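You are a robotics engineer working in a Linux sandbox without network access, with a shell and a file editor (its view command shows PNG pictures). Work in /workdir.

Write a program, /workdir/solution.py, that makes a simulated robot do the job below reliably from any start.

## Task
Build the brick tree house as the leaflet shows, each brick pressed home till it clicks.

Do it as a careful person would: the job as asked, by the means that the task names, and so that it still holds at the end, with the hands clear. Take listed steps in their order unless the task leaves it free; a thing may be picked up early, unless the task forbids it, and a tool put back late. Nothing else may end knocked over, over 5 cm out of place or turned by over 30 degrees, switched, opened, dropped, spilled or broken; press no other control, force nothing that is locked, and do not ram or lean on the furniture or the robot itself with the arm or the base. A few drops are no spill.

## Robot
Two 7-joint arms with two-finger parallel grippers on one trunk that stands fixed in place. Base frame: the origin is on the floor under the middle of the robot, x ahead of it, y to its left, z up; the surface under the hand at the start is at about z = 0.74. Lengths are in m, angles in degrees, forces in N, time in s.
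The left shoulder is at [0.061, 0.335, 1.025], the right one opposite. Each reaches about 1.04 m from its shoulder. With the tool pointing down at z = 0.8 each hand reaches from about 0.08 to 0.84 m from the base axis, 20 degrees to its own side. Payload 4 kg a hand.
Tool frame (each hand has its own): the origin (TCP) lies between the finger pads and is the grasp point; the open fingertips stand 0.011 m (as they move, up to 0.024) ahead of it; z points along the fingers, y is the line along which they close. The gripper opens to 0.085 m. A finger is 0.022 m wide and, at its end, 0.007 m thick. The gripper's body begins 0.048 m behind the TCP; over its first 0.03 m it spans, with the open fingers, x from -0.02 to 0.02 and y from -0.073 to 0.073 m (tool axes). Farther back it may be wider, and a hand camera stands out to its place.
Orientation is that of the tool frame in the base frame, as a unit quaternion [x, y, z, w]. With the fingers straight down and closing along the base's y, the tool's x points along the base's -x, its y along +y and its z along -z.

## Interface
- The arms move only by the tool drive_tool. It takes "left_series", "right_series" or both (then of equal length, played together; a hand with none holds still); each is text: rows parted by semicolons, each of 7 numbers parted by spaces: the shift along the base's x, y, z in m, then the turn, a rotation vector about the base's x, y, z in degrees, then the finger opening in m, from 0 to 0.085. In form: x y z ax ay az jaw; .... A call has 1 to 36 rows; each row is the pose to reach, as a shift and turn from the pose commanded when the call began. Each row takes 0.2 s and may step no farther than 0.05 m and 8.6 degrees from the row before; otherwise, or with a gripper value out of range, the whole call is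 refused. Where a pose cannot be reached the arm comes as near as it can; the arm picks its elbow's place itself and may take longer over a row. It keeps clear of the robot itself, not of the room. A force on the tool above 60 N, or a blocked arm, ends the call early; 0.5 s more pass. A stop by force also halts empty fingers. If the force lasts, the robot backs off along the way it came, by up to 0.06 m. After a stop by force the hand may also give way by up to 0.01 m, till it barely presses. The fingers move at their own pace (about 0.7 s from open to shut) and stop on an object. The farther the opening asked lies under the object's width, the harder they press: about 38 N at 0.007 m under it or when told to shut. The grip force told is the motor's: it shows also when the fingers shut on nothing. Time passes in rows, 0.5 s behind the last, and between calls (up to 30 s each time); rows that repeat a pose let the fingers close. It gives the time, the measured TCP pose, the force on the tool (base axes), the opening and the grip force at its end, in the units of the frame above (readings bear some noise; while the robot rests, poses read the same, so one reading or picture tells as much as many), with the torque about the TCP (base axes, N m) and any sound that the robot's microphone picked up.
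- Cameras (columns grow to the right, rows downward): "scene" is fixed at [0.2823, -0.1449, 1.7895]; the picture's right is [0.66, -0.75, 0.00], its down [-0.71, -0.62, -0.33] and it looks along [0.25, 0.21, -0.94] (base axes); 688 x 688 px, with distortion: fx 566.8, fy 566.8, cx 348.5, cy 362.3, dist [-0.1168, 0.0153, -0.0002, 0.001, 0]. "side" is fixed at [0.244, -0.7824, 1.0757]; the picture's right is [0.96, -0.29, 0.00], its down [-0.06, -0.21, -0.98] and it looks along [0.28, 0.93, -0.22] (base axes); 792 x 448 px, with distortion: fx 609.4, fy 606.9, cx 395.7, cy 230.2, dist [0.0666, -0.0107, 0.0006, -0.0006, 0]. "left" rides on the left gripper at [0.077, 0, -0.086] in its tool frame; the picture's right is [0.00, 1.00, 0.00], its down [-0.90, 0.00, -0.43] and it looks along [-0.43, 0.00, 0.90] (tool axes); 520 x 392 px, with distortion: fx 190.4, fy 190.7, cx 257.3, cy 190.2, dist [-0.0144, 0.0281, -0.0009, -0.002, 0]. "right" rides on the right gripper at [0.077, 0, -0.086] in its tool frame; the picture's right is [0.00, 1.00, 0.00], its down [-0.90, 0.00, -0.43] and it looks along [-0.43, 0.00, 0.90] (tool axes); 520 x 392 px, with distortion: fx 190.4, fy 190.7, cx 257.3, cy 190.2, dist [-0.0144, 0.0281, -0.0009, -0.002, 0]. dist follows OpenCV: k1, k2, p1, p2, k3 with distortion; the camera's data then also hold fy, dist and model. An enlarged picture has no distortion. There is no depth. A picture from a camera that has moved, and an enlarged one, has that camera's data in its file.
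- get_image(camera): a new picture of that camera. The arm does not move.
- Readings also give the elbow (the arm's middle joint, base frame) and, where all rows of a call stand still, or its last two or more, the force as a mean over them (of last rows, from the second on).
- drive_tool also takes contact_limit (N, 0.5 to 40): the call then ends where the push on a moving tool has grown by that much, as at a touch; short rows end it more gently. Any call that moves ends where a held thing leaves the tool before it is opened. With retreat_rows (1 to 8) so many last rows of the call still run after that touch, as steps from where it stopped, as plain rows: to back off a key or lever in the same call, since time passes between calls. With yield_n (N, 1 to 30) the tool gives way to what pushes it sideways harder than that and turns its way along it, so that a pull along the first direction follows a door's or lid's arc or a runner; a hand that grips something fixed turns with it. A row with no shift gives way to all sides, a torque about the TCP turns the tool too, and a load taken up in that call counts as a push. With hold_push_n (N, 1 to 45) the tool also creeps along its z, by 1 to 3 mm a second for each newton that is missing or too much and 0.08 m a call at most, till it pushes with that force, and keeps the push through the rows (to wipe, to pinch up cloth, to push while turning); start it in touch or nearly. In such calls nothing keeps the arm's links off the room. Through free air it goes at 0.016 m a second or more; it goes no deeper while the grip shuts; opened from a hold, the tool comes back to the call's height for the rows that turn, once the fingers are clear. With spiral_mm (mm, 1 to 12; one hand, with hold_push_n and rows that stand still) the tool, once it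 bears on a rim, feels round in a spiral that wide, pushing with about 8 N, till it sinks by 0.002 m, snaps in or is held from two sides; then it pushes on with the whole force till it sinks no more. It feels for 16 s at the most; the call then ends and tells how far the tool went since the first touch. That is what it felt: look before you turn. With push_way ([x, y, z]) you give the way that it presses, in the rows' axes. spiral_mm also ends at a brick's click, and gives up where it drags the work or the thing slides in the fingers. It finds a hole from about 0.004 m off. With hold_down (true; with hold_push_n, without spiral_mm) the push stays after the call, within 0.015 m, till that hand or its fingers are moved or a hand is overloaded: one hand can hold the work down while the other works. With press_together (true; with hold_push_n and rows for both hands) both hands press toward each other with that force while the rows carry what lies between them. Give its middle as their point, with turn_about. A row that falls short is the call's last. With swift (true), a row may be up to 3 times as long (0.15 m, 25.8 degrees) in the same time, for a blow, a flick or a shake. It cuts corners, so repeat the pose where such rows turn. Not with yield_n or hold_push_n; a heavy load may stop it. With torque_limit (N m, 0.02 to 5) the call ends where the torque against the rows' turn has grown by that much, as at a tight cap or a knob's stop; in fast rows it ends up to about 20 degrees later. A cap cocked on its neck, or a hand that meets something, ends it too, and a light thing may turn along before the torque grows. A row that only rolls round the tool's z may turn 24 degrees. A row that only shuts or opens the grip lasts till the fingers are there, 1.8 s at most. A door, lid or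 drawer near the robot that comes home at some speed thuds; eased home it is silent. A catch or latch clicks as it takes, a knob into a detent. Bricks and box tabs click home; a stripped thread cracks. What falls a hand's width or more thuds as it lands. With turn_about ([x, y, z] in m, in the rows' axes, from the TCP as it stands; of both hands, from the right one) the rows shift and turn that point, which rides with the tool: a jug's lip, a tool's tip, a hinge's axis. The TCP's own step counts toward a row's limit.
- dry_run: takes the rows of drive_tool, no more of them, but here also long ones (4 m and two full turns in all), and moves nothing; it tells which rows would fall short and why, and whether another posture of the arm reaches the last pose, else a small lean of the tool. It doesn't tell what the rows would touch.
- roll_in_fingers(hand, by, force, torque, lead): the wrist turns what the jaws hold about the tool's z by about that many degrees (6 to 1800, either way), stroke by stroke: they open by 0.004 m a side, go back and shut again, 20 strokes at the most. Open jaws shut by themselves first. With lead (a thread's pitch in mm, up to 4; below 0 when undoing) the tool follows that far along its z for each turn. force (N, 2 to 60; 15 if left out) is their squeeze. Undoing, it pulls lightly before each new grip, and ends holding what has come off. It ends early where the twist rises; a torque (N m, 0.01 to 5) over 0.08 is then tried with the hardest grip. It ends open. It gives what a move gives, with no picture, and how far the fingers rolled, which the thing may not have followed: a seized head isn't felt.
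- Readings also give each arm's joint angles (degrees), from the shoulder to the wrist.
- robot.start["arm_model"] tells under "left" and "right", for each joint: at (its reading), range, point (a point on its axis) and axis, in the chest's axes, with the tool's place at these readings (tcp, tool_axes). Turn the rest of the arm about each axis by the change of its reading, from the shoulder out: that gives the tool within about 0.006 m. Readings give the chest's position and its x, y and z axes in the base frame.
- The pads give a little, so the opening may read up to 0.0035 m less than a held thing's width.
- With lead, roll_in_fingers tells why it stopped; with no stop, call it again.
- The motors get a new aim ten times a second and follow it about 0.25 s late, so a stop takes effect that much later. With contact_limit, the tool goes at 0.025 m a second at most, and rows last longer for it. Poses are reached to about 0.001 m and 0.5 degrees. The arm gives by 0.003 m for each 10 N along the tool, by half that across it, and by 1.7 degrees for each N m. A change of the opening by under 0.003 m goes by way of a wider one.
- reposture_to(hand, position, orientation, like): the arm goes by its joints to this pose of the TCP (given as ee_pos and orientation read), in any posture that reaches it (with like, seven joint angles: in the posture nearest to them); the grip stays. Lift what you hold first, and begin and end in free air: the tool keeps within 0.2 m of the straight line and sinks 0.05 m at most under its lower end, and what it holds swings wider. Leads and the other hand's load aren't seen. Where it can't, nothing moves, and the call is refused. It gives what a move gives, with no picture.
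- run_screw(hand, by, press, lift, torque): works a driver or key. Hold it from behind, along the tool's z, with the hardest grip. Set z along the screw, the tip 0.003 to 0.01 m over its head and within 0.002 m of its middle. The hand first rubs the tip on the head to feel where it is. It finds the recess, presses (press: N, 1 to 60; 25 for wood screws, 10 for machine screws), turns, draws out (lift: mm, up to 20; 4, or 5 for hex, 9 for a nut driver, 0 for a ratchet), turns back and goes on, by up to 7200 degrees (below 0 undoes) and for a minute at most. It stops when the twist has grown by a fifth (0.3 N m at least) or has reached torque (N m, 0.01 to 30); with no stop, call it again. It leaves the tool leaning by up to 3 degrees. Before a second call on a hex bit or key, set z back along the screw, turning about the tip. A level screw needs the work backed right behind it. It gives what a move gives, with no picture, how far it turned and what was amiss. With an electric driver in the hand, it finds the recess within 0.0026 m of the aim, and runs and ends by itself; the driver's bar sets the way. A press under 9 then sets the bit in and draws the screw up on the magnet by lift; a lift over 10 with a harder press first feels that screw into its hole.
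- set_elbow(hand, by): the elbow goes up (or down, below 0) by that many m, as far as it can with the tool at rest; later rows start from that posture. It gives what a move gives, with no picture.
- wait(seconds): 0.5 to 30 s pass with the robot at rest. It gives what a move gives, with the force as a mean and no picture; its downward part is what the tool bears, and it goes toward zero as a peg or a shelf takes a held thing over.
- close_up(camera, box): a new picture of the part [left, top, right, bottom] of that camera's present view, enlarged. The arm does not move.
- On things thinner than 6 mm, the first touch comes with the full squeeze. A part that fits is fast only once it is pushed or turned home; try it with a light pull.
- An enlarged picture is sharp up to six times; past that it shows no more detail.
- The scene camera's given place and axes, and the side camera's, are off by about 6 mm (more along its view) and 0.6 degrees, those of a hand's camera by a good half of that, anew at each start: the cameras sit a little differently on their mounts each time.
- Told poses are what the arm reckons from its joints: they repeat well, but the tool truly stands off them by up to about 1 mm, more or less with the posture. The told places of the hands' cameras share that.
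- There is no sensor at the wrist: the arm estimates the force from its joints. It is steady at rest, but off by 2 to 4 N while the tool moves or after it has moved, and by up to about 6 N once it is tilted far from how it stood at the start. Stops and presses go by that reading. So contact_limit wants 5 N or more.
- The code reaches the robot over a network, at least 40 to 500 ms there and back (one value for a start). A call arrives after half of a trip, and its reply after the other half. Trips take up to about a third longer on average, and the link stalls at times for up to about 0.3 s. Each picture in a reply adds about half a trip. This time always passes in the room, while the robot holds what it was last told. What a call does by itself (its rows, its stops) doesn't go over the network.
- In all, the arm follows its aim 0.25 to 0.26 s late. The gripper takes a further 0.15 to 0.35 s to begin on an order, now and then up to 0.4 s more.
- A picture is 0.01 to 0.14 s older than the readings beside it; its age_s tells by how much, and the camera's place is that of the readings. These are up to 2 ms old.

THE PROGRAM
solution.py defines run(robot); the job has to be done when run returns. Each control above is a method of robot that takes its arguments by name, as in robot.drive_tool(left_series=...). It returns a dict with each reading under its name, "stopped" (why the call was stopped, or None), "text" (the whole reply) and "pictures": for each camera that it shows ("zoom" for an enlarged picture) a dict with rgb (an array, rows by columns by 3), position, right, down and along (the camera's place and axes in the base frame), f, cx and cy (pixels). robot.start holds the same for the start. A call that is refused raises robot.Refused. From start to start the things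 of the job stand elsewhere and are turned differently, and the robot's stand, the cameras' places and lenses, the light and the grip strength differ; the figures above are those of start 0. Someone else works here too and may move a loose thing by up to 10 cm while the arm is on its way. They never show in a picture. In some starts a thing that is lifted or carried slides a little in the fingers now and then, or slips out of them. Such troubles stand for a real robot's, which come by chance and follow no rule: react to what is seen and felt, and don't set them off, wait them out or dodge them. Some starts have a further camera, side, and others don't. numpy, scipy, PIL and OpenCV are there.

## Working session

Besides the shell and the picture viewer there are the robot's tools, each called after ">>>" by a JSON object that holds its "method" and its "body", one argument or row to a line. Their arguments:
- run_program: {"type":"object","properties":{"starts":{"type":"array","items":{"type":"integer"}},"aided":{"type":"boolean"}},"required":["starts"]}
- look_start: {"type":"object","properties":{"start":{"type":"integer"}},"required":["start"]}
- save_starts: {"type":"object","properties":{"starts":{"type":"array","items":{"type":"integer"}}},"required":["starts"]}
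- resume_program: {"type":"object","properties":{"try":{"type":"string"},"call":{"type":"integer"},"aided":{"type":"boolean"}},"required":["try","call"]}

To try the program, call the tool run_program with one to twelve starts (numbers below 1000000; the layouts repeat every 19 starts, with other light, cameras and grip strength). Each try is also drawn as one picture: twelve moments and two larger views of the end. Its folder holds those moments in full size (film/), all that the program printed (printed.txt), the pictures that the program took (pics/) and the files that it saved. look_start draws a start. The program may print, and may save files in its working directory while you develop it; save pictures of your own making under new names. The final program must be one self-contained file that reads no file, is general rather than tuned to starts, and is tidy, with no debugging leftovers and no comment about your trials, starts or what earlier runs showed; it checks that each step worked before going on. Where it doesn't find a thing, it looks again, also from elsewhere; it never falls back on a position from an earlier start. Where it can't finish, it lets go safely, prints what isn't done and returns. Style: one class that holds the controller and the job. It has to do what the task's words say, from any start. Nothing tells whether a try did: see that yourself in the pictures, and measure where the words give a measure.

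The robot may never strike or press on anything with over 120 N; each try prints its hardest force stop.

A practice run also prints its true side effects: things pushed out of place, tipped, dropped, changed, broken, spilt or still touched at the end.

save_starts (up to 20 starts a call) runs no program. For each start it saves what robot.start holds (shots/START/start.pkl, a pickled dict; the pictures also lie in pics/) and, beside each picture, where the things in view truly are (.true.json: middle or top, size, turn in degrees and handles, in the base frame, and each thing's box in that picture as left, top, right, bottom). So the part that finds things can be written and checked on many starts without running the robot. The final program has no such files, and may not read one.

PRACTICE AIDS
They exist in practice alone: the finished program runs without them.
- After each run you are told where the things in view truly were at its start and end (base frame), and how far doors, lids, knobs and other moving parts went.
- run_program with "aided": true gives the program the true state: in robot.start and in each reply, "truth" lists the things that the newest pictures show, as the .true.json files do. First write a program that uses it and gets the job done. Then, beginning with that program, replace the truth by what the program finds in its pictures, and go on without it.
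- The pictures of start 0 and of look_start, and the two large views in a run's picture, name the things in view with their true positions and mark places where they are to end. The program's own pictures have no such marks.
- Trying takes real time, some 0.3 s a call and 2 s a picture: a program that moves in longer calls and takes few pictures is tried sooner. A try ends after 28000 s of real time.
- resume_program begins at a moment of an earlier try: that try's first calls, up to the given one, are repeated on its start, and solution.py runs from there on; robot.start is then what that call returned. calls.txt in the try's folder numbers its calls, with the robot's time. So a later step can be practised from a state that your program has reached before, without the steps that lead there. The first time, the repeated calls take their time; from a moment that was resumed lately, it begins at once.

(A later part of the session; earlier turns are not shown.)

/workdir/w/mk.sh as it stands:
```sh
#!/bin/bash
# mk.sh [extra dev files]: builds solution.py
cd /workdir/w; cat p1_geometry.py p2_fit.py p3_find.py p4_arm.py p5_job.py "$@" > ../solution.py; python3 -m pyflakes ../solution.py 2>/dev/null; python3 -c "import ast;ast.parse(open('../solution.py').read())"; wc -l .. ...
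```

>>> {"method": "run_program", "body": {
  "starts": [109982,125265,749859,872138],
  "aided": true
}}

```text
start 109982: the program ran to its end; ended at 918 s after 678 calls; force stops 0; side effects: none; picture: runs/037_start109982/film.png
truly, at the start (base frame, m): green base plate middle [0.536, 0.155, 0.756], turned -123.0 degrees; brown two-by-two brick middle [0.502, 0.518, 0.763], turned -9.0 degrees; brown two-by-two brick middle [0.494, 0.427, 0.763], turned 119.0 degrees; brown two-by-two brick middle [0.813, -0.068, 0.763], turned -150.0 degrees; brown two-by-two brick middle [0.691, 0.348, 0.763], turned -23.0 degrees; orange two-by-eight building plate middle [0.634, -0.275, 0.756], turned -165.0 degrees; red two-by-four brick middle [0.604, -0.113, 0.763], turned 160.0 degrees; brown two-by-two brick middle [0.522, 0.366, 0.763], turned 124.0 degrees; yellow two-by-two brick middle [0.649, 0.499, 0.763], turned -19.0 degrees; red two-by-two brick middle [0.578, -0.202, 0.763], turned -63.0 degrees; brown two-by-two brick middle [0.707, 0.235, 0.763], turned 112.0 degrees; blue two-by-two sloped brick middle [0.791, 0.31, 0.763], turned -74.0 degrees; blue two-by-two sloped brick middle [0.461, -0.064, 0.752], turned 117.0 degrees; green two-by-six brick middle [0.819, 0.179, 0.763], turned -105.0 degrees; light green two-by-four brick middle [0.791, -0.154, 0.763], turned -169.0 degrees; green two-by-two brick middle [0.738, 0.099, 0.763], turned -165.0 degrees
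truly, at the end (base frame, m): green base plate middle [0.588, 0.142, 0.756], turned -135.0 degrees; brown two-by-two brick middle [0.622, 0.176, 0.769], turned 45.0 degrees; brown two-by-two brick middle [0.622, 0.176, 0.788], turned 135.0 degrees; brown two-by-two brick middle [0.622, 0.176, 0.833], turned -135.0 degrees; brown two-by-two brick middle [0.554, 0.109, 0.769], turned 45.0 degrees; orange two-by-eight building plate middle [0.588, 0.142, 0.801], turned -135.0 degrees; red two-by-four brick middle [0.565, 0.12, 0.814], turned -135.0 degrees; brown two-by-two brick middle [0.554, 0.109, 0.788], turned -135.0 degrees; yellow two-by-two brick middle [0.554, 0.109, 0.833], turned 45.0 degrees; red two-by-two brick middle [0.577, 0.131, 0.833], turned -45.0 degrees; brown two-by-two brick middle [0.622, 0.176, 0.814], turned 135.0 degrees; blue two-by-two sloped brick middle [0.577, 0.131, 0.852], turned 45.0 degrees; blue two-by-two sloped brick middle [0.554, 0.109, 0.852], turned -135.0 degrees; green two-by-six brick middle [0.622, 0.176, 0.852], turned -135.0 degrees; light green two-by-four brick middle [0.622, 0.176, 0.871], turned -135.0 degrees; green two-by-two brick middle [0.622, 0.176, 0.891], turned -135.0 degrees
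Trying again: the brown 2x2 is not between the fingers.
Trying again: the brown 2x2 is not between the fingers.
Trying again: the brown 2x2 is not between the fingers.
Trying again: the orange 2x8 is not between the fingers.
Trying again: the red 2x4 is not between the fingers.
Trying again: the brown 2x2 is not between the fingers.
Trying again: the yellow 2x2 is not between the fingers.
Trying again: the red 2x2 is not between the fingers.
Trying again: the blue slope is not between the fingers.
Trying again: the blue slope is not between the fingers.
Trying again: the green 2x6 is not between the fingers.
Trying again: the light green 2x4 is not between the fingers.
Trying again: the green 2x2 is not between the fingers.
The tree house is built, and every part has clicked home.
real 1168 cpu 87 sim 918 pics 94 calls 678

start 125265: the program ran to its end; ended at 1227 s after 741 calls; force stops 0; side effects: none; picture: runs/037_start125265/film.png
truly, at the start (base frame, m): green base plate middle [0.713, 0.066, 0.756], turned 14.0 degrees; brown two-by-two brick middle [0.689, 0.329, 0.763], turned -119.0 degrees; brown two-by-two brick middle [0.771, 0.47, 0.763], turned 153.0 degrees; brown two-by-two brick middle [0.663, -0.312, 0.763], turned -129.0 degrees; brown two-by-two brick middle [0.687, 0.435, 0.763], turned -48.0 degrees; orange two-by-eight building plate middle [0.805, -0.066, 0.756], turned 18.0 degrees; red two-by-four brick middle [0.651, -0.171, 0.763], turned -88.0 degrees; brown two-by-two brick middle [0.525, 0.195, 0.763], turned -95.0 degrees; yellow two-by-two brick middle [0.711, 0.172, 0.763], turned -169.0 degrees; red two-by-two brick middle [0.471, 0.049, 0.758], turned -140.0 degrees; brown two-by-two brick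 middle [0.531, 0.064, 0.763], turned 117.0 degrees; blue two-by-two sloped brick middle [0.773, 0.253, 0.763], turned -12.0 degrees; blue two-by-two sloped brick middle [0.464, -0.116, 0.757], turned -114.0 degrees; green two-by-six brick middle [0.513, 0.387, 0.763], turned 1.0 degrees; light green two-by-four brick middle [0.728, -0.2, 0.763], turned 29.0 degrees; green two-by-two brick middle [0.504, -0.185, 0.763], turned 27.0 degrees
truly, at the end (base frame, m): green base plate middle [0.576, -0.024, 0.756], turned 16.0 degrees; brown two-by-two brick middle [0.622, -0.011, 0.769], turned -74.0 degrees; brown two-by-two brick middle [0.622, -0.01, 0.833], turned 106.0 degrees; brown two-by-two brick middle [0.529, -0.037, 0.788], turned -164.0 degrees; brown two-by-two brick middle [0.622, -0.011, 0.814], turned -74.0 degrees; orange two-by-eight building plate middle [0.576, -0.024, 0.801], turned 16.0 degrees; red two-by-four brick middle [0.545, -0.032, 0.814], turned -164.0 degrees; brown two-by-two brick middle [0.529, -0.037, 0.769], turned -74.0 degrees; yellow two-by-two brick middle [0.529, -0.036, 0.833], turned -164.0 degrees; red two-by-two brick middle [0.56, -0.028, 0.833], turned 106.0 degrees; brown two-by-two brick middle [0.622, -0.011, 0.788], turned 106.0 degrees; blue two-by-two sloped brick middle [0.529, -0.036, 0.852], turned -164.0 degrees; blue two-by-two sloped brick middle [0.56, -0.028, 0.852], turned 16.0 degrees; green two-by-six brick middle [0.622, -0.01, 0.852], turned 16.0 degrees; light green two-by-four brick middle [0.622, -0.01, 0.872], turned 16.0 degrees; green two-by-two brick middle [0.621, -0.01, 0.891], turned 16.0 degrees
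Trying again: the brown 2x2 is not between the fingers.
Trying again: the brown 2x2 is not between the fingers.
Trying again: the brown 2x2 is not between the fingers.
Trying again: the orange 2x8 is not between the fingers.
Trying again: the red 2x4 is not between the fingers.
Trying again: the brown 2x2 is not between the fingers.
Trying again: the yellow 2x2 is not between the fingers.
Trying again: the red 2x2 is not between the fingers.
Trying again: the blue slope is not between the fingers.
Trying again: the green 2x6 is not between the fingers.
Trying again: the light green 2x4 is not between the fingers.
Trying again: the green 2x2 is not between the fingers.
The tree house is built, and every part has clicked home.
real 1597 cpu 97 sim 1227 pics 105 calls 741

start 749859: the program ran to its end; ended at 941 s after 704 calls; force stops 0; side effects: none; picture: runs/037_start749859/film.png
truly, at the start (base frame, m): green base plate middle [0.724, 0.251, 0.756], turned 8.0 degrees; brown two-by-two brick middle [0.454, 0.305, 0.757], turned -124.0 degrees; brown two-by-two brick middle [0.557, 0.648, 0.763], turned 5.0 degrees; brown two-by-two brick middle [0.784, 0.057, 0.763], turned 83.0 degrees; brown two-by-two brick middle [0.651, 0.56, 0.763], turned 177.0 degrees; orange two-by-eight building plate middle [0.626, 0.101, 0.756], turned 86.0 degrees; red two-by-four brick middle [0.507, 0.004, 0.763], turned 132.0 degrees; brown two-by-two brick middle [0.559, 0.223, 0.763], turned 122.0 degrees; yellow two-by-two brick middle [0.717, 0.454, 0.763], turned 77.0 degrees; red two-by-two brick middle [0.487, 0.133, 0.763], turned 35.0 degrees; brown two-by-two brick middle [0.546, 0.307, 0.763], turned 46.0 degrees; blue two-by-two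 sloped brick middle [0.57, 0.467, 0.763], turned -159.0 degrees; blue two-by-two sloped brick middle [0.554, -0.089, 0.763], turned -64.0 degrees; green two-by-six brick middle [0.513, 0.398, 0.763], turned 101.0 degrees; light green two-by-four brick middle [0.627, -0.157, 0.763], turned -10.0 degrees; green two-by-two brick middle [0.783, -0.077, 0.763], turned 27.0 degrees
truly, at the end (base frame, m): green base plate middle [0.687, 0.317, 0.756], turned 11.0 degrees; brown two-by-two brick middle [0.734, 0.327, 0.833], turned -79.0 degrees; brown two-by-two brick middle [0.734, 0.327, 0.769], turned 11.0 degrees; brown two-by-two brick middle [0.734, 0.327, 0.814], turned 101.0 degrees; brown two-by-two brick middle [0.64, 0.308, 0.769], turned -169.0 degrees; orange two-by-eight building plate middle [0.687, 0.317, 0.801], turned -169.0 degrees; red two-by-four brick middle [0.656, 0.311, 0.814], turned -169.0 degrees; brown two-by-two brick middle [0.734, 0.327, 0.788], turned 101.0 degrees; yellow two-by-two brick middle [0.64, 0.308, 0.833], turned 101.0 degrees; red two-by-two brick middle [0.671, 0.314, 0.833], turned 101.0 degrees; brown two-by-two brick middle [0.64, 0.308, 0.788], turned 11.0 degrees; blue two-by-two sloped brick middle [0.64, 0.308, 0.852], turned -169.0 degrees; blue two-by-two sloped brick middle [0.671, 0.314, 0.852], turned 11.0 degrees; green two-by-six brick middle [0.734, 0.327, 0.852], turned -169.0 degrees; light green two-by-four brick middle [0.734, 0.327, 0.871], turned 11.0 degrees; green two-by-two brick middle [0.734, 0.327, 0.891], turned 101.0 degrees
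Trying again: the brown 2x2 is not between the fingers.
Trying again: the brown 2x2 is not between the fingers.
Trying again: the brown 2x2 is not between the fingers.
Trying again: the orange 2x8 is not between the fingers.
Trying again: the red 2x4 is not between the fingers.
Trying again: the brown 2x2 is not between the fingers.
Trying again: the yellow 2x2 is not between the fingers.
Trying again: the red 2x2 is not between the fingers.
Trying again: the blue slope is not between the fingers.
Trying again: the blue slope is not between the fingers.
Trying again: the green 2x6 is not between the fingers.
Trying again: the light green 2x4 is not between the fingers.
Trying again: the green 2x2 is not between the fingers.
The tree house is built, and every part has clicked home.
real 1255 cpu 112 sim 941 pics 103 calls 704

start 872138: the program ran to its end; ended at 935 s after 716 calls; force stops 0; side effects: none; picture: runs/037_start872138/film.png
truly, at the start (base frame, m): green base plate middle [0.593, 0.019, 0.756], turned -95.0 degrees; brown two-by-two brick middle [0.615, 0.409, 0.763], turned -118.0 degrees; brown two-by-two brick middle [0.521, 0.395, 0.763], turned 26.0 degrees; brown two-by-two brick middle [0.683, -0.064, 0.763], turned -110.0 degrees; brown two-by-two brick middle [0.784, 0.284, 0.763], turned 0.0 degrees; orange two-by-eight building plate middle [0.746, 0.138, 0.756], turned 82.0 degrees; red two-by-four brick middle [0.758, -0.038, 0.763], turned -17.0 degrees; brown two-by-two brick middle [0.826, 0.34, 0.763], turned -21.0 degrees; yellow two-by-two brick middle [0.527, 0.175, 0.763], turned -106.0 degrees; red two-by-two brick middle [0.462, -0.192, 0.752], turned -148.0 degrees; brown two-by-two brick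 middle [0.462, 0.322, 0.752], turned 13.0 degrees; blue two-by-two sloped brick middle [0.597, 0.162, 0.763], turned -147.0 degrees; blue two-by-two sloped brick middle [0.467, 0.022, 0.757], turned -90.0 degrees; green two-by-six brick middle [0.741, 0.029, 0.763], turned -10.0 degrees; light green two-by-four brick middle [0.569, -0.19, 0.763], turned -140.0 degrees; green two-by-two brick middle [0.491, -0.055, 0.763], turned 63.0 degrees
truly, at the end (base frame, m): green base plate middle [0.591, 0.014, 0.756], turned -96.0 degrees; brown two-by-two brick middle [0.596, 0.062, 0.788], turned 174.0 degrees; brown two-by-two brick middle [0.596, 0.062, 0.769], turned -96.0 degrees; brown two-by-two brick middle [0.586, -0.034, 0.769], turned -6.0 degrees; brown two-by-two brick middle [0.596, 0.062, 0.814], turned -96.0 degrees; orange two-by-eight building plate middle [0.591, 0.014, 0.801], turned 84.0 degrees; red two-by-four brick middle [0.588, -0.018, 0.814], turned 84.0 degrees; brown two-by-two brick middle [0.596, 0.062, 0.833], turned -96.0 degrees; yellow two-by-two brick middle [0.586, -0.034, 0.833], turned 174.0 degrees; red two-by-two brick middle [0.59, -0.002, 0.833], turned -96.0 degrees; brown two-by-two brick middle [0.586, -0.034, 0.788], turned -96.0 degrees; blue two-by-two sloped brick middle [0.59, -0.002, 0.852], turned 84.0 degrees; blue two-by-two sloped brick middle [0.586, -0.034, 0.852], turned -96.0 degrees; green two-by-six brick middle [0.597, 0.062, 0.852], turned -96.0 degrees; light green two-by-four brick middle [0.597, 0.062, 0.872], turned 84.0 degrees; green two-by-two brick middle [0.597, 0.062, 0.891], turned -6.0 degrees
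Trying again: the brown 2x2 is not between the fingers.
Trying again: the brown 2x2 is not between the fingers.
Trying again: the orange 2x8 is not between the fingers.
Trying again: the red 2x4 is not between the fingers.
Trying again: the brown 2x2 is not between the fingers.
Trying again: the yellow 2x2 is not between the fingers.
Trying again: the red 2x2 is not between the fingers.
Trying again: the brown 2x2 is not between the fingers.
Trying again: the held blue slope can't be made out.
Trying again: the green 2x6 is not between the fingers.
Trying again: the light green 2x4 is not between the fingers.
Trying again: the green 2x2 is not between the fingers.
The tree house is built, and every part has clicked home.
real 1258 cpu 94 sim 934 pics 109 calls 716
```

```bash
cd /workdir/runs; for d in 037_*; do echo == $d; grep -h '!! \|PROUD\|PRESSED\|felt\|PUT' $d/trace.txt | grep -v 'not between\|TAKE UP' | sed "s/scores.*//; s/ T \[[^]]*\]//" | cut -c1-110 | awk '{$2=""; print}' | awk '/DROP/{printf "\n%s | ", $0; next} {printf "%s | ", $0}' | sed 's/PROUD [0-9]* /P /g; s/beside/b/g; s/merit/m/g; s/PRESSED [0-9]* sunk/PR/g; s/grip [0-9.]* //g; s/!! DROP/D/; s/\]\( [0-9]*\)\.[0-9]*/]\1/' | cut -c1-330; echo; done
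```

```text
== 037_start109982

139  D 0 brown 2x2 [-0.2 -0.6] 8 | 151  PR True F 19 clicked | 155  P -0.19 b 0.49 m 0.72 | 
171  D 1 brown 2x2 [ 1.1 -2. ] 16 | 180  P 3.69 b 1.36 m 0.75 | 200  PR True F 14 clicked | 204  P 0.02 b 0.42 m 0.78 | 
221  D 2 brown 2x2 [-1.3 0.4] 15 | 231  P -0.63 b 0.61 m 0.70 | 
248  D 3 brown 2x2 [-1.8 0.3] 18 | 258  P 3.88 b 2.07 m 0.75 | 277  PR True F 17 clicked | 281  P 2.05 b 0.31 m 0.63 | 
302  D 4 orange 2x8 [0. 0.1] 17 | 311  P 2.87 b 0.23 m 0.77 | 336  PR True F 21 clicked | 340  P 0.11 b 0.42 m 0.79 | 
364  D 5 red 2x4 [0. 0.1] 21 | 374  P 2.77 b 0.27 m 0.71 | 401  PR True F 28 clicked | 404  P 0.17 b 0.12 m 0.73 | 
419  D 6 brown 2x2 [ 1.1 -1.3] 20 | 429  P 3.43 b 1.64 m 0.70 | 443  PR True F 12 clicked | 447  P 0.30 b 0.43 m 0.77 | 
464  D 7 yellow 2x2 [1.6 0.7] 23 | 474  P 3.57 b 2.01 m 0.83 | 498  PR True F 11 clicked | 502  P 0.25 b 0.11 m 0.83 | 
520  D 8 red 2x2 [1.5 1.6] 19 | 529  P 4.00 b 1.69 m 0.73 | 554  PR True F 10 clicked | 558  P 1.19 b 0.41 m 0.77 | 
581  D 9 brown 2x2 [ 0.3 -0.2] 11 | 603  PR True F 15 clicked | 607  P 0.46 b 0.77 m 0.62 | 
631  D 10 blue slope [0.4 0.3] 14 | 641  P 2.93 b 0.34 m 0.81 | 668  PR True F 18 clicked | 672  P -1.01 b 0.90 m 0.79 | 
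696  D 11 blue slope [0. 1.6] 21 | 706  P 1.01 b 0.05 m 0.81 | 706  !! TAMP 11 | 718  PR True F 23 clicked | 721  P -0.81 b 0.37 m 0.79 | 
761  D 12 green 2x6 [0.2 0.4] 19 | 770  P 2.96 b 0.39 m 0.77 | 789  PR True F 18 clicked | 793  P -1.27 b 0.43 m 0.79 | 
814  D 13 light green 2x4 [ 0.7 -1.5] 22 | 824  P 3.09 b 0.42 m 0.76 | 850  PR True F 24 !! NO CLICK | 854  P 3.26 b 0.21 m 0.89 | 854  !! TAMP 13 | 870  PR True F 36 clicked | 872  P 0.66 b 0.18 m 0.86 | 
890  D 14 green 2x2 [-0.5 -0.2] 16 | 900  P -0.25 b 0.49 m 0.76 | 900  !! TAMP 14 | 910  PR True F 14 clicked | 913  P -0.78 b 0.59 m 0.77 | 

== 037_start125265

162  D 0 brown 2x2 [-0.2 -0.6] 8 | 177  PR True F 16 clicked | 182  P -0.00 b 0.34 m 0.68 | 
203  D 1 brown 2x2 [ 1.1 -2. ] 16 | 215  P 3.83 b 2.25 m 0.70 | 240  PR True F 14 clicked | 245  P -0.00 b 0.29 m 0.68 | 
267  D 2 brown 2x2 [-1.3 0.4] 15 | 279  P 0.57 b 0.89 m 0.68 | 279  !! TAMP 2 | 292  PR True F 14 clicked | 296  P 0.36 b 0.00 m 0.62 | 
317  D 3 brown 2x2 [-1.8 0.3] 18 | 329  P 3.89 b 2.71 m 0.73 | 360  PR True F 14 clicked | 365  P 0.42 b 1.29 m 0.69 | 
392  D 4 orange 2x8 [0. 0.1] 17 | 404  P 3.61 b 0.28 m 0.80 | 432  PR True F 19 !! NO CLICK | 437  P 2.72 b 0.23 m 0.80 | 437  !! TAMP 4 | 461  PR True F 24 clicked | 464  P 0.27 b 0.11 m 0.83 | 
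487  D 5 red 2x4 [0. 0.1] 21 | 498  P 2.53 b 0.36 m 0.77 | 529  PR True F 29 clicked | 534  P 0.19 b 0.08 m 0.84 | 
558  D 6 brown 2x2 [ 1.1 -1.3] 20 | 569  P 4.49 b 2.94 m 0.63 | 597  PR True F 18 clicked | 602  P -0.14 b 0.17 m 0.78 | 
628  D 7 yellow 2x2 [1.6 0.7] 23 | 640  P 3.45 b 1.85 m 0.77 | 669  PR True F 15 clicked | 675  P 0.04 b 0.20 m 0.83 | 
702  D 8 red 2x2 [1.5 1.6] 19 | 713  P 3.61 b 1.78 m 0.76 | 744  PR True F 16 clicked | 749  P 1.21 b 0.24 m 0.70 | 
772  D 9 brown 2x2 [ 0.3 -0.2] 11 | 800  PR True F 16 clicked | 805  P 0.16 b 0.25 m 0.70 | 
830  D 10 blue slope [0.4 0.3] 14 | 886  PR False F 30 !! NO CLICK | 897  P 0.03 b 0.40 m 0.72 | 
925  D 11 blue slope [0. 1.6] 21 | 937  P 3.65 b 0.57 m 0.78 | 967  PR True F 15 clicked | 973  P -0.79 b 0.36 m 0.73 | 
1002  D 12 green 2x6 [0.2 0.4] 19 | 1013  P 1.94 b 0.17 m 0.79 | 1055  PR True F 18 clicked | 1060  P -0.41 b 0.42 m 0.69 | 
1082  D 13 light green 2x4 [ 0.7 -1.5] 22 | 1100  P 4.18 b 0.17 m 0.82 | 1132  PR True F 22 !! NO CLICK | 1137  P 1.71 b 0.22 m 0.79 | 1137  !! TAMP 13 | 1164  PR True F 28 clicked | 1168  P 0.00 b 0.13 m 0.83 | 
1190  D 14 green 2x2 [-0.5 -0.2] 16 | 1202  P 1.41 b 0.29 m 0.74 | 1202  !! TAMP 14 | 1217  PR True F 16 clicked | 1221  P -0.36 b 0.38 m 0.80 | 

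== 037_start749859
111  TAKE brown 2x2@[560 223 761] tilt0 yaw32 m0.77 left lean 0 gripcost 0.0 cost 0.6 open 0.048 PUT br | 
191  D 0 brown 2x2 [-0.2 -0.6] 8 | 201  PR True F 11 clicked | 205  P 0.18 b 0.07 m 0.70 | 
224  D 1 brown 2x2 [ 1.1 -2. ] 16 | 234  P 3.76 b 1.89 m 0.64 | 251  PR True F 20 clicked | 255  P 0.08 b 0.17 m 0.69 | 
273  D 2 brown 2x2 [-1.3 0.4] 15 | 282  P 0.28 b 0.13 m 0.56 | 282  !! TAMP 2 | 291  PR True F 10 clicked | 298  P 0.69 b 0.44 m 0.75 | 
314  D 3 brown 2x2 [-1.8 0.3] 18 | 323  P 3.76 b 2.88 m 0.63 | 339  PR True F 14 clicked | 343  P 1.77 b 0.95 m 0.56 | 
361  D 4 orange 2x8 [0. 0.1] 17 | 370  P 3.46 b 0.32 m 0.76 | 392  PR True F 22 clicked | 396  P 0.66 b 0.42 m 0.72 | 
414  D 5 red 2x4 [0. 0.1] 21 | 423  P 2.94 b 0.28 m 0.64 | 444  PR True F 23 clicked | 448  P 0.49 b 0.64 m 0.69 | 
467  D 6 brown 2x2 [ 1.1 -1.3] 20 | 476  P 1.61 b 0.21 m 0.72 | 476  !! TAMP 6 | 487  PR True F 14 clicked | 490  P -0.74 b 0.51 m 0.68 | 
504  D 7 yellow 2x2 [1.6 0.7] 23 | 514  P 3.66 b 1.35 m 0.84 | 531  PR True F 12 clicked | 535  P 0.34 b 0.26 m 0.83 | 
551  D 8 red 2x2 [1.5 1.6] 19 | 560  P 3.93 b 0.30 m 0.82 | 578  PR True F 10 clicked | 583  P 0.49 b 0.45 m 0.68 | 587  TAKE brown 2x2@[455 305 755] tilt23 yaw56 m0.69 left lean 0 gripcost 0.0 cost 1.3 open 0.048 PUT b | 
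618  D 9 brown 2x2 [ 0.3 -0.2] 11 | 640  PR True F 13 clicked | 645  P 0.52 b 0.09 m 0.69 | 
660  D 10 blue slope [0.4 0.3] 14 | 671  P 4.53 b 0.37 m 0.80 | 695  PR False F 25 !! NO CLICK | 708  P -0.39 b 0.08 m 0.74 | 
726  D 11 blue slope [0. 1.6] 21 | 735  P 3.21 b 0.30 m 0.72 | 753  PR True F 10 clicked | 757  P -1.42 b 0.90 m 0.72 | 
775  D 12 green 2x6 [0.2 0.4] 19 | 785  P 2.46 b 0.30 m 0.72 | 808  PR True F 16 clicked | 813  P 0.54 b 0.33 m 0.73 | 
831  D 13 light green 2x4 [ 0.7 -1.5] 22 | 840  P 4.42 b 1.90 m 0.81 | 858  PR True F 22 clicked | 863  P 0.20 b 0.06 m 0.83 | 873  TAKE green 2x2@[784 -76 761] tilt0 yaw26 m0.77 right lean 15 gripcost 0.0 cost 1.1 open 0.048 PUT | 
909  D 14 green 2x2 [-0.5 -0.2] 16 | 919  P 0.51 b 0.27 m 0.81 | 919  !! TAMP 14 | 931  PR True F 17 clicked | 934  P -0.68 b 0.55 m 0.82 | 

== 037_start872138

110  D 0 brown 2x2 [-2.4 -2.3] 22 | 119  P 4.14 b 2.92 m 0.66 | 146  PR True F 16 clicked | 149  P -0.29 b 0.49 m 0.70 | 
166  D 1 brown 2x2 [ 2.5 -0.7] 10 | 186  PR True F 22 clicked | 190  P -0.10 b 0.40 m 0.70 | 
208  D 2 brown 2x2 [-0.1 -0. ] 12 | 223  PR True F 24 clicked | 227  P -0.02 b 0.14 m 0.73 | 
244  D 3 brown 2x2 [-1.2 3. ] 18 | 253  P 3.76 b 3.19 m 0.60 | 273  PR True F 12 clicked | 277  P 0.25 b 0.16 m 0.60 | 
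299  D 4 orange 2x8 [-0.3 -0.1] 21 | 307  P 3.46 b 0.33 m 0.82 | 330  PR True F 25 clicked | 334  P 0.89 b 0.36 m 0.79 | 
354  D 5 red 2x4 [-0.9 -1. ] 17 | 364  P 3.84 b 1.63 m 0.74 | 393  PR True F 25 clicked | 397  P -0.21 b 0.19 m 0.82 | 
415  D 6 brown 2x2 [ 0.7 -0.7] 13 | 428  P 3.20 b 0.56 m 0.75 | 447  PR True F 22 clicked | 450  P -0.27 b 0.15 m 0.74 | 
466  D 7 yellow 2x2 [-0.8 -0.8] 21 | 475  P 1.22 b 0.51 m 0.85 | 475  !! TAMP 7 | 494  PR True F 18 clicked | 496  P -0.31 b 0.32 m 0.72 | 
513  D 8 red 2x2 [2.7 0.5] 12 | 523  P 3.49 b 2.65 m 0.67 | 553  PR True F 26 clicked | 557  P 1.30 b 0.70 m 0.77 | 
575  D 9 brown 2x2 [ 1.2 -1.2] 24 | 584  P 3.90 b 1.32 m 0.78 | 608  PR True F 10 clicked | 611  P -0.49 b 0.26 m 0.72 | 
628  D 10 blue slope [2.4 0.5] 11 | 644  PR True F 11 clicked | 648  P -0.61 b 1.01 m 0.79 | 
672  D 11 blue slope [ 1. -1.] 23 | 680  !! fit_held RuntimeError("the held blue slope can't be made out") | 700  P !! None | 730  PR True F 9 clicked | 734  P -0.46 b 1.33 m 0.74 | 
753  D 12 green 2x6 [0. 1.4] 18 | 762  P 3.38 b 0.72 m 0.86 | 789  PR True F 15 clicked | 793  P -0.18 b 0.31 m 0.68 | 
810  D 13 light green 2x4 [-0.4 0.2] 16 | 837  P !! None | 867  PR True F 24 clicked | 871  P -0.18 b 0.54 m 0.67 | 
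896  D 14 green 2x2 [ 2.1 -1.2] 22 | 905  P 3.49 b 1.32 m 0.79 | 926  PR True F 16 clicked | 930  P -0.04 b 0.28 m 0.82 | 
```

```bash
cd /workdir/runs; awk '$1>=672 && $1<=712 || $1>=810 && $1<=850' 037_start872138/trace.txt | grep -v 'plate fit' | sed 's/ T \[[^]]*\]//' | cut -c1-190; awk '$1>=830 && $1<=897' 037_start125265/trace.txt | grep -v 'plate fit' | sed 's/ T \[[^]]*\]//' | cut -c1-200
```

```text
  672 c515  !! DROP 11 blue slope [ 1. -1.] 23.619498466532043
  676 c518     drive  left to [593.3   2.2 874.8] err [-0.8 -0.3 19.6] 0.6deg F [-2.1, -0.5, 1.0] w 0.0316 J  stopped in row 3 (left hand): the force on the tool changed by as much as was as
  678 c520     drive engage left to [592.6   5.2 878.8] err [-0.4  0.4 14. ] 0.1deg F [-0.5, 0.5, -1.3] w 0.0316 J  stopped in row 4 (left hand): the force on the tool changed by as much as 
  680 c524    pic 78 align left [590.  -8. 865.] 0.12
  680 c524  !! fit_held RuntimeError("the held blue slope can't be made out")
  680 c524    FREE blue slope 0.0316 [590.8   2.6 900.2] None None
  686 c528     drive set_down left to [637.7 189.9 779.9] err [ 0.7 -0.7 19.8] 0.2deg F [-1.6, 0.0, 0.2] w 0.0316 J  stopped in row 5 (left hand): the force on the tool changed by as much as
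  688 c530    !! TAKE UP AGAIN
  690 c533    pic 79 look_at_place left [591.  -0. 855.] 0.15
  695 c536    pic 80 look_at_place left [591.  -1. 854.] 0.15
  700 c539    pic 81 look_at_place left [592.  -0. 855.] 0.15
  700 c539    PROUD 11 !! None scores ['0.36', '0.38', '0.43', '0.33', '0.26'] clicks 11 real 964 cpu 72
  708 c543    pic 82 inspect left [639. 188. 761.] 0.13
  708 c543     fresh: blue slope@[639 188 761] tilt0 yaw119 m0.84 | missing 0
  708 c543  TAKE blue slope@[639 188 761] tilt0 yaw119 m0.84 left lean 0 gripcost 0.0 cost 1.2 open 0.048 SEAT 11
  810 c625  !! DROP 13 light green 2x4 [-0.4  0.2] 16.47489439190794
  814 c628     drive  right to [598.6  60.1 893.6] err [ 1.2 -0.1 13.2] 0.1deg F [-2.2, 0.4, -0.1] w 0.0257 J  stopped in row 3 (right hand): the force on the tool changed by as much as was 
  815 c629  !! drive RuntimeError('the light green 2x4 is not between the fingers')
  815 c629    FREE light green 2x4 0.0257 [599.7  60.1 906.9] None None
  821 c633     drive set_down right to [ 662.1 -173.   780.1] err [-0.1 -0.1 13.8] 0.4deg F [-2.7, -0.1, 2.1] w 0.0257 J  stopped in row 7 (right hand): the force on the tool changed by as m
  823 c635    !! TAKE UP AGAIN
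  827 c638    pic 96 look_at_place right [597.  62. 874.] 0.16
  832 c641    pic 97 look_at_place right [598.  62. 874.] 0.16
  837 c644    pic 98 look_at_place right [597.  62. 874.] 0.16
  837 c644    PROUD 13 !! None scores ['0.21', '0.21', '0.47', '0.21', '0.30'] clicks 13 real 1142 cpu 85
  841 c647    pic 99 inspect right [ 663. -172.  761.] 0.16
  841 c647     fresh: light green 2x4@[ 663 -173  761] tilt0 yaw61 m0.77 | missing 0
  841 c647  TAKE light green 2x4@[ 663 -173  761] tilt0 yaw61 m0.77 right lean 0 gripcost 0.0 cost 0.9 open 0.048 SEAT 13
  830 c501  !! DROP 10 blue slope [0.4 0.3] 14.584969842466394
  836 c504     drive  left to [548.4 -37.7 875.3] err [-0.4  0.4 10.3] 0.3deg F [-0.3, -0.3, 0.8] w 0.0283 J  stopped in row 3 (left hand): the force on the tool changed by as much as was asked; the c
  839 c506     drive engage left to [550.  -37.6 879.3] err [ 0.5 -0.5  6.2] 0.3deg F [-0.9, -1.8, 1.3] w 0.0283 J  stopped in row 7 (left hand): the force on the tool changed by as much as was asked;
  842 c510    pic 71 align left [534. -41. 868.] 0.12
  842 c510     held scores 0.22 0.58 0.59 0.60 0.49 0.50 moved(tool axes) [ 0.6 -0.2  6.3] [-0.6  3.7  0.8]
  842 c510     GAUGE align 10 off(tool xy) -3.75 -0.02 beside 3.95 above 23.67 24.99 turn [-0.9  4.   1.6]
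  846 c513    pic 72 find_plate left [582. -29. 754.] 0.3
  846 c513  plate base plate@[581 -28 755] tilt0 yaw13 m0.60
  853 c516    pic 73 align left [528. -41. 873.] 0.12
  853 c516     held scores 0.72 0.72 0.72 0.73 0.73 0.41 moved(tool axes) [-1.8 -0.4  4.2] [-0.9  4.6  0.5]
  853 c516     GAUGE align 10 off(tool xy) 0.63 0.85 beside 1.30 above 25.29 26.91 turn [-1.1  4.8  0.7]
  856 c519    pic 74 align left [527. -40. 877.] 0.12
  856 c519     held scores 0.70 0.70 0.69 0.70 0.70 0.70 moved(tool axes) [ 0.  -0.7 -0.1] [-0.3  0.  -0.3]
  856 c519     GAUGE align 10 off(tool xy) 0.87 1.24 beside 1.77 above 30.08 30.36 turn [-0.7  0.3 -0.4]
  860 c520     drive engage left to [538.6 -38.8 889.8] err [-0.4  0.9 -0.3] 0.3deg F [-1.2, -0.8, 1.8] w 0.0283 J   []
  862 c521     drive engage left to [536.1 -38.9 883.1] err [0.8 0.8 3.8] 0.4deg F [-1.7, -0.2, 7.6] w 0.0283 J   []
  862 c522    pic 75 engage left [530. -42. 851.] 0.12
  862 c522     held scores 0.72 0.72 0.71 0.72 0.72 0.46 moved(tool axes) [ 0.5  0.2 -0.4] [-0.2  2.6 -0.4]
  862 c522     GAUGE engage 10 off(tool xy) -0.34 -0.70 beside 0.81 above 4.38 5.19 turn [ 0.6  2.3 -0.4]
  864 c523     drive engage left to [536.1 -38.9 889.9] err [-0.4  0.6  0.2] 0.3deg F [-1.5, -0.8, -0.1] w 0.0283 J   []
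  867 c524     drive engage left to [534.3 -39.  883.9] err [-0.5 -0.   2.4] 0.5deg F [-0.5, -0.6, 5.0] w 0.0283 J   []
  867 c525    pic 76 engage left [528. -42. 851.] 0.12
  867 c525     held scores 0.70 0.70 0.69 0.70 0.58 0.56 moved(tool axes) [-0.8  0.2  0.4] [-0.3 -0.8  0.1]
  867 c525     GAUGE engage 10 off(tool xy) 0.74 -0.34 beside 0.90 above 3.87 4.15 turn [-0.4 -0.5  0.4]
  869 c526     drive engage left to [534.3 -39.  889.3] err [0.2 0.4 0.9] 0.5deg F [-1.0, 0.6, -0.4] w 0.0283 J   []
  872 c527     drive engage left to [535.2 -38.1 883.5] err [0.5 0.5 3.2] 0.2deg F [-0.9, 0.3, 6.0] w 0.0283 J   []
  872 c528    pic 77 engage left [529. -40. 851.] 0.12
  872 c528     held scores 0.71 0.71 0.70 0.72 0.71 0.45 moved(tool axes) [ 0.7 -0.  -0.3] [-0.1  2.7 -0.6]
  872 c528     GAUGE engage 10 off(tool xy) -0.16 -0.71 beside 0.71 above 4.50 5.23 turn [-0.1  2.5 -0.1]
  874 c529     drive engage left to [535.2 -38.1 889.7] err [-0.3  0.1  0.1] 0.4deg F [-1.3, -0.1, 0.1] w 0.0283 J   []
  876 c530     drive engage left to [533.4 -37.7 883.7] err [0.6 0.2 3.3] 0.4deg F [0.6, 0.3, 6.6] w 0.0283 J   []
  876 c531    pic 78 engage left [529. -40. 851.] 0.12
  876 c531     held scores 0.70 0.70 0.70 0.71 0.71 0.69 moved(tool axes) [ 0.2 -0.3  0. ] [ 0.   1.  -0.6]
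  876 c531     GAUGE engage 10 off(tool xy) -0.28 -1.01 beside 1.04 above 4.78 5.18 turn [ 0.1  1.3 -0.1]
  876 c531    press seat [533.9 -38.1 882.8]
  879 c532     drive press left to [532.7 -37.2 880. ] err [ 1.5 -0.   6.7] 0.4deg F [-0.6, 1.2, 10.3] w 0.0283 J   []
  880 c533     drive press left to [532.  -36.6 876. ] err [ 2.  -0.5 10.6] 0.7deg F [-1.0, 1.4, 15.5] w 0.0283 J   []
  882 c534     drive press left to [531.3 -36.1 872. ] err [ 2.8 -1.2 14.6] 0.9deg F [-1.0, 2.0, 19.2] w 0.0283 J   []
  883 c535     drive press left to [530.6 -35.5 868. ] err [ 3.2 -1.9 18.4] 1.4deg F [-1.3, 2.5, 24.4] w 0.0283 J   []
  885 c536     drive press left to [529.9 -35.  864. ] err [ 4.2 -2.4 22.4] 1.7deg F [-2.6, 3.4, 29.7] w 0.0283 J   []
  886 c537     drive press left to [533.9 -38.1 884.4] err [-0.1  0.6  2.3] 0.4deg F [-2.5, 0.7, 3.3] w 0.0283 J   []
  886 c537    PRESSED 10 sunk False F 30 grip 12.2 !! NO CLICK
  892 c538     drive  left to [533.9 -38.1 884.4] err [-2.7  1.8 -1.9] 1.4deg F [-0.9, 0.7, 0.4] w 0.0283 J  stopped in row 2 (left hand): it sank and bears again, or is held from two sides; the comma
  897 c543    pic 79 look_at_place left [535. -38. 855.] 0.15
  897 c543    PROUD 10 0.03 beside 0.40 merit 0.72 scores ['0.72', '0.73', '0.73', '0.71', '0.73'] clicks 11 real 1186 cpu 75
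```

```bash
cd /workdir/w; cat e_drop.py
```

```text
# ======== experiment: let each part fall once over the model
RNG = np.random.default_rng(int(abs(time.time()) % 1e6)); DROPPED = set(); _al = B.align
def _align(s):
    seat = _al(s)
    if s.built not in DROPPED and s.built in (1, 3, 5, 6, 7, 9, 10, 11, 12, 13, 14):
        DROPPED.add(s.built); off = RNG.uniform(-1, 1, 2) * (0.012 if RNG.random() < 0.6 else 0.035)
        s.move(shifted(s.aim[s.hand], (0, 0, 0.02 if np.abs(off).max() > 0.012 else 0)))
        s.move(shifted(s.aim[s.hand], (*off, 0)))
        say(s, '!! DROP', s.held.kind, mm(off)); s.set_jaw(s.held.width + 0.016)
    return seat
B.align = _align
MAX_TROUBLES = 6
```

```bash
cd /workdir/w; sed -i 's/^MAX_TROUBLES = 6$/MAX_TROUBLES = 5; PATIENCE = 1800; LIMIT = 3000/' e_drop.py; ./mk.sh trace.py e_drop.py
```

```text
1958 ../solution.py
```

>>> {"method": "run_program", "body": {
  "starts": [156379,813522,264063,255045],
  "aided": true
}}

```text
start 156379: the program ran to its end; ended at 1151 s after 814 calls; force stops 0; side effects: none; picture: runs/038_start156379/film.png
truly, at the start (base frame, m): green base plate middle [0.458, 0.05, 0.753], turned 80.0 degrees; brown two-by-two brick middle [0.74, 0.469, 0.763], turned 111.0 degrees; brown two-by-two brick middle [0.681, 0.293, 0.763], turned -106.0 degrees; brown two-by-two brick middle [0.463, -0.092, 0.752], turned 73.0 degrees; brown two-by-two brick middle [0.714, 0.091, 0.763], turned -60.0 degrees; orange two-by-eight building plate middle [0.785, -0.201, 0.756], turned 29.0 degrees; red two-by-four brick middle [0.719, 0.201, 0.763], turned 71.0 degrees; brown two-by-two brick middle [0.789, 0.179, 0.763], turned 78.0 degrees; yellow two-by-two brick middle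 [0.577, 0.243, 0.763], turned -80.0 degrees; red two-by-two brick middle [0.562, 0.044, 0.763], turned 90.0 degrees; brown two-by-two brick middle [0.487, 0.333, 0.763], turned -4.0 degrees; blue two-by-two sloped brick middle [0.803, 0.501, 0.763], turned -120.0 degrees; blue two-by-two sloped brick middle [0.628, -0.269, 0.763], turned 117.0 degrees; green two-by-six brick middle [0.645, 0.524, 0.763], turned -8.0 degrees; light green two-by-four brick middle [0.596, -0.02, 0.763], turned -87.0 degrees; green two-by-two brick middle [0.598, 0.13, 0.763], turned 62.0 degrees
truly, at the end (base frame, m): green base plate middle [0.546, 0.013, 0.756], turned 83.0 degrees; brown two-by-two brick middle [0.552, 0.061, 0.788], turned -7.0 degrees; brown two-by-two brick middle [0.54, -0.034, 0.769], turned 173.0 degrees; brown two-by-two brick middle [0.552, 0.061, 0.833], turned -7.0 degrees; brown two-by-two brick middle [0.54, -0.034, 0.788], turned -97.0 degrees; orange two-by-eight building plate middle [0.546, 0.013, 0.801], turned 83.0 degrees; red two-by-four brick middle [0.542, -0.018, 0.814], turned 83.0 degrees; brown two-by-two brick middle [0.552, 0.061, 0.814], turned -7.0 degrees; yellow two-by-two brick middle [0.54, -0.034, 0.833], turned -97.0 degrees; red two-by-two brick middle [0.544, -0.002, 0.833], turned 83.0 degrees; brown two-by-two brick middle [0.552, 0.061, 0.769], turned -97.0 degrees; blue two-by-two sloped brick middle [0.544, -0.003, 0.852], turned 83.0 degrees; blue two-by-two sloped brick middle [0.54, -0.034, 0.852], turned -97.0 degrees; green two-by-six brick middle [0.552, 0.061, 0.852], turned 83.0 degrees; light green two-by-four brick middle [0.552, 0.061, 0.872], turned 83.0 degrees; green two-by-two brick middle [0.552, 0.061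, 0.891], turned -7.0 degrees
Trying again: the brown 2x2 is not between the fingers.
Trying again: the brown 2x2 is not between the fingers.
Trying again: the red 2x4 is not between the fingers.
Trying again: the brown 2x2 is not between the fingers.
Trying again: the yellow 2x2 is not between the fingers.
Trying again: the brown 2x2 is not between the fingers.
Trying again: the blue slope is not between the fingers.
Trying again: the blue slope is not between the fingers.
Trying again: the green 2x6 is not between the fingers.
Trying again: the light green 2x4 is not between the fingers.
Trying again: the green 2x2 is not between the fingers.
The tree house is built, and every part has clicked home.
real 1601 cpu 186 sim 1151 pics 137 calls 814

start 813522: the program ran to its end; ended at 919 s after 560 calls; force stops 0; side effects: none; picture: runs/038_start813522/film.png
truly, at the start (base frame, m): green base plate middle [0.707, 0.233, 0.756], turned 6.0 degrees; brown two-by-two brick middle [0.499, 0.383, 0.763], turned -157.0 degrees; brown two-by-two brick middle [0.487, 0.183, 0.763], turned -40.0 degrees; brown two-by-two brick middle [0.524, -0.186, 0.763], turned 43.0 degrees; brown two-by-two brick middle [0.68, 0.338, 0.763], turned 154.0 degrees; orange two-by-eight building plate middle [0.624, -0.259, 0.756], turned -166.0 degrees; red two-by-four brick middle [0.476, 0.005, 0.763], turned 51.0 degrees; brown two-by-two brick middle [0.741, 0.562, 0.763], turned -177.0 degrees; yellow two-by-two brick middle [0.545, 0.442, 0.763], turned -95.0 degrees; red two-by-two brick middle [0.74, 0.13, 0.763], turned 15.0 degrees; brown two-by-two brick middle [0.669, 0.541, 0.763], turned 48.0 degrees; blue two-by-two sloped brick middle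 [0.641, 0.399, 0.763], turned 0.0 degrees; blue two-by-two sloped brick middle [0.458, 0.101, 0.757], turned 88.0 degrees; green two-by-six brick middle [0.533, 0.301, 0.763], turned 55.0 degrees; light green two-by-four brick middle [0.586, 0.089, 0.763], turned -92.0 degrees; green two-by-two brick middle [0.779, -0.13, 0.763], turned 130.0 degrees
truly, at the end (base frame, m): green base plate middle [0.643, 0.234, 0.756], turned 5.0 degrees; brown two-by-two brick middle [0.596, 0.229, 0.788], turned -175.0 degrees; brown two-by-two brick middle [0.595, 0.229, 0.769], turned 5.0 degrees; brown two-by-two brick middle [0.693, 0.239, 0.818], turned 96.0 degrees; brown two-by-two brick middle [0.696, 0.178, 0.766], turned -174.0 degrees; orange two-by-eight building plate middle [0.643, 0.234, 0.801], turned -175.0 degrees; red two-by-four brick middle [0.612, 0.231, 0.814], turned 5.0 degrees; brown two-by-two brick middle [0.691, 0.238, 0.788], turned 95.0 degrees; yellow two-by-two brick middle [0.545, 0.442, 0.763], turned -95.0 degrees; red two-by-two brick middle [0.74, 0.13, 0.763], turned 15.0 degrees; brown two-by-two brick middle [0.691, 0.238, 0.769], turned 95.0 degrees; blue two-by-two sloped brick middle [0.641, 0.399, 0.763], turned 0.0 degrees; blue two-by-two sloped brick middle [0.458, 0.101, 0.757], turned 89.0 degrees; green two-by-six brick middle [0.533, 0.301, 0.763], turned 55.0 degrees; light green two-by-four brick middle [0.586, 0.089, 0.763], turned -92.0 degrees; green two-by-two brick middle [0.779, -0.13, 0.763], turned 130.0 degrees
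Trying again: the brown 2x2 is not between the fingers.
Trying again: the brown 2x2 is not between the fingers.
Trying again: the red 2x4 is not between the fingers.
Trying again: the brown 2x2 is not between the fingers.
Trying again: the brown 2x2 doesn't stand in its place.
Trying again: the brown 2x2 doesn't stand in its place.
Trying again: the brown 2x2 doesn't stand in its place.
Trying again: the brown 2x2 doesn't stand in its place.
Trying again: the brown 2x2 doesn't stand in its place.
Stopped: the next step doesn't succeed. Parts not built in: brown 2x2, yellow 2x2, red 2x2, brown 2x2, blue slope, blue slope, green 2x6, light green 2x4, green 2x2. Parts not clicked home: 0.
real 1401 cpu 126 sim 919 pics 104 calls 560

start 264063: the program ran to its end; ended at 1793 s after 926 calls; force stops 0; side effects: none; picture: runs/038_start264063/film.png
truly, at the start (base frame, m): green base plate middle [0.54, 0.252, 0.756], turned 4.0 degrees; brown two-by-two brick middle [0.733, 0.566, 0.763], turned -52.0 degrees; brown two-by-two brick middle [0.748, 0.258, 0.763], turned -56.0 degrees; brown two-by-two brick middle [0.704, -0.243, 0.763], turned -16.0 degrees; brown two-by-two brick middle [0.829, 0.206, 0.763], turned 75.0 degrees; orange two-by-eight building plate middle [0.617, -0.264, 0.756], turned -97.0 degrees; red two-by-four brick middle [0.477, -0.036, 0.761], turned -50.0 degrees; brown two-by-two brick middle [0.461, 0.115, 0.752], turned 5.0 degrees; yellow two-by-two brick middle [0.713, 0.353, 0.763], turned -13.0 degrees; red two-by-two brick middle [0.765, -0.064, 0.763], turned 96.0 degrees; brown two-by-two brick middle [0.566, 0.54, 0.763], turned -101.0 degrees; blue two-by-two sloped brick middle [0.493, 0.369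, 0.763], turned -120.0 degrees; blue two-by-two sloped brick middle [0.684, -0.16, 0.763], turned 161.0 degrees; green two-by-six brick middle [0.734, 0.088, 0.763], turned -34.0 degrees; light green two-by-four brick middle [0.542, 0.098, 0.763], turned 126.0 degrees; green two-by-two brick middle [0.617, 0.027, 0.763], turned -28.0 degrees
truly, at the end (base frame, m): green base plate middle [0.588, 0.248, 0.756], turned 4.0 degrees; brown two-by-two brick middle [0.636, 0.251, 0.788], turned -176.0 degrees; brown two-by-two brick middle [0.54, 0.245, 0.788], turned 4.0 degrees; brown two-by-two brick middle [0.636, 0.251, 0.833], turned -176.0 degrees; brown two-by-two brick middle [0.636, 0.251, 0.814], turned -176.0 degrees; orange two-by-eight building plate middle [0.588, 0.248, 0.801], turned 4.0 degrees; red two-by-four brick middle [0.556, 0.246, 0.814], turned 4.0 degrees; brown two-by-two brick middle [0.636, 0.251, 0.769], turned -86.0 degrees; yellow two-by-two brick middle [0.54, 0.245, 0.833], turned 4.0 degrees; red two-by-two brick middle [0.572, 0.247, 0.833], turned -176.0 degrees; brown two-by-two brick middle [0.54, 0.245, 0.769], turned 94.0 degrees; blue two-by-two sloped brick middle [0.548, 0.245, 0.858], turned -177.0 degrees; blue two-by-two sloped brick middle [0.684, -0.16, 0.763], turned 161.0 degrees; green two-by-six brick middle [0.734, 0.088, 0.763], turned -34.0 degrees; light green two-by-four brick middle [0.542, 0.098, 0.763], turned 126.0 degrees; green two-by-two brick middle [0.617, 0.027, 0.763], turned -28.0 degrees
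Trying again: the brown 2x2 is not between the fingers.
Trying again: the brown 2x2 is not between the fingers.
Trying again: the brown 2x2 is not between the fingers.
Trying again: the red 2x4 is not between the fingers.
Trying again: the brown 2x2 is not between the fingers.
Trying again: the yellow 2x2 is not between the fingers.
Trying again: the brown 2x2 is not between the fingers.
Trying again: the blue slope is not between the fingers.
Stopped: the next step doesn't succeed. Parts not built in: blue slope, blue slope, green 2x6, light green 2x4, green 2x2. Parts not clicked home: 0.
real 2503 cpu 642 sim 1793 pics 206 calls 926

start 255045: the program ran to its end; ended at 1966 s after 1210 calls; force stops 0; side effects: none; picture: runs/038_start255045/film.png
truly, at the start (base frame, m): green base plate middle [0.634, 0.162, 0.756], turned -175.0 degrees; brown two-by-two brick middle [0.472, 0.34, 0.759], turned -55.0 degrees; brown two-by-two brick middle [0.621, 0.582, 0.763], turned 106.0 degrees; brown two-by-two brick middle [0.753, -0.178, 0.763], turned -30.0 degrees; brown two-by-two brick middle [0.833, 0.189, 0.763], turned -82.0 degrees; orange two-by-eight building plate middle [0.545, -0.194, 0.756], turned 103.0 degrees; red two-by-four brick middle [0.673, -0.189, 0.763], turned -166.0 degrees; brown two-by-two brick middle [0.463, 0.191, 0.752], turned -7.0 degrees; yellow two-by-two brick middle [0.472, 0.25, 0.759], turned 118.0 degrees; red two-by-two brick middle [0.713, -0.022, 0.763], turned -159.0 degrees; brown two-by-two brick middle [0.543, 0.322, 0.763], turned 64.0 degrees; blue two-by-two sloped brick middle [0.698, 0.529, 0.763], turned -71.0 degrees; blue two-by-two sloped brick middle [0.723, -0.277, 0.763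], turned -50.0 degrees; green two-by-six brick middle [0.49, 0.415, 0.763], turned 147.0 degrees; light green two-by-four brick middle [0.785, 0.068, 0.763], turned -158.0 degrees; green two-by-two brick middle [0.668, 0.253, 0.763], turned 122.0 degrees
truly, at the end (base frame, m): green base plate middle [0.642, 0.169, 0.756], turned -175.0 degrees; brown two-by-two brick middle [0.69, 0.173, 0.833], turned -174.0 degrees; brown two-by-two brick middle [0.69, 0.173, 0.769], turned 95.0 degrees; brown two-by-two brick middle [0.69, 0.173, 0.814], turned 6.0 degrees; brown two-by-two brick middle [0.69, 0.173, 0.788], turned 5.0 degrees; orange two-by-eight building plate middle [0.642, 0.169, 0.801], turned -175.0 degrees; red two-by-four brick middle [0.611, 0.166, 0.814], turned -175.0 degrees; brown two-by-two brick middle [0.595, 0.164, 0.788], turned 96.0 degrees; yellow two-by-two brick middle [0.595, 0.164, 0.833], turned 5.0 degrees; red two-by-two brick middle [0.627, 0.167, 0.833], turned -85.0 degrees; brown two-by-two brick middle [0.595, 0.164, 0.769], turned 96.0 degrees; blue two-by-two sloped brick middle [0.595, 0.164, 0.852], turned -174.0 degrees; blue two-by-two sloped brick middle [0.627, 0.167, 0.853], turned 5.0 degrees; green two-by-six brick middle [0.691, 0.173, 0.852], turned -175.0 degrees; light green two-by-four brick middle [0.691, 0.173, 0.872], turned -175.0 degrees; green two-by-two brick middle [0.703, 0.172, 0.895], turned 4.0 degrees
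Trying again: the brown 2x2 is not between the fingers.
Trying again: the brown 2x2 is not between the fingers.
Trying again: the red 2x4 is not between the fingers.
Trying again: the brown 2x2 is not between the fingers.
Trying again: the brown 2x2 doesn't stand in its place.
Trying again: the brown 2x2 doesn't stand in its place.
Trying again: the brown 2x2 doesn't stand in its place.
Trying again: the yellow 2x2 is not between the fingers.
Trying again: the brown 2x2 is not between the fingers.
Trying again: the blue slope is not between the fingers.
Trying again: the blue slope is not between the fingers.
Trying again: the green 2x6 is not between the fingers.
Trying again: the light green 2x4 is not between the fingers.
Trying again: the green 2x2 is not between the fingers.
Stopped: not found: green 2x2. Parts not built in: green 2x2. Parts not clicked home: 0.
real 2934 cpu 504 sim 1966 pics 242 calls 1210
```

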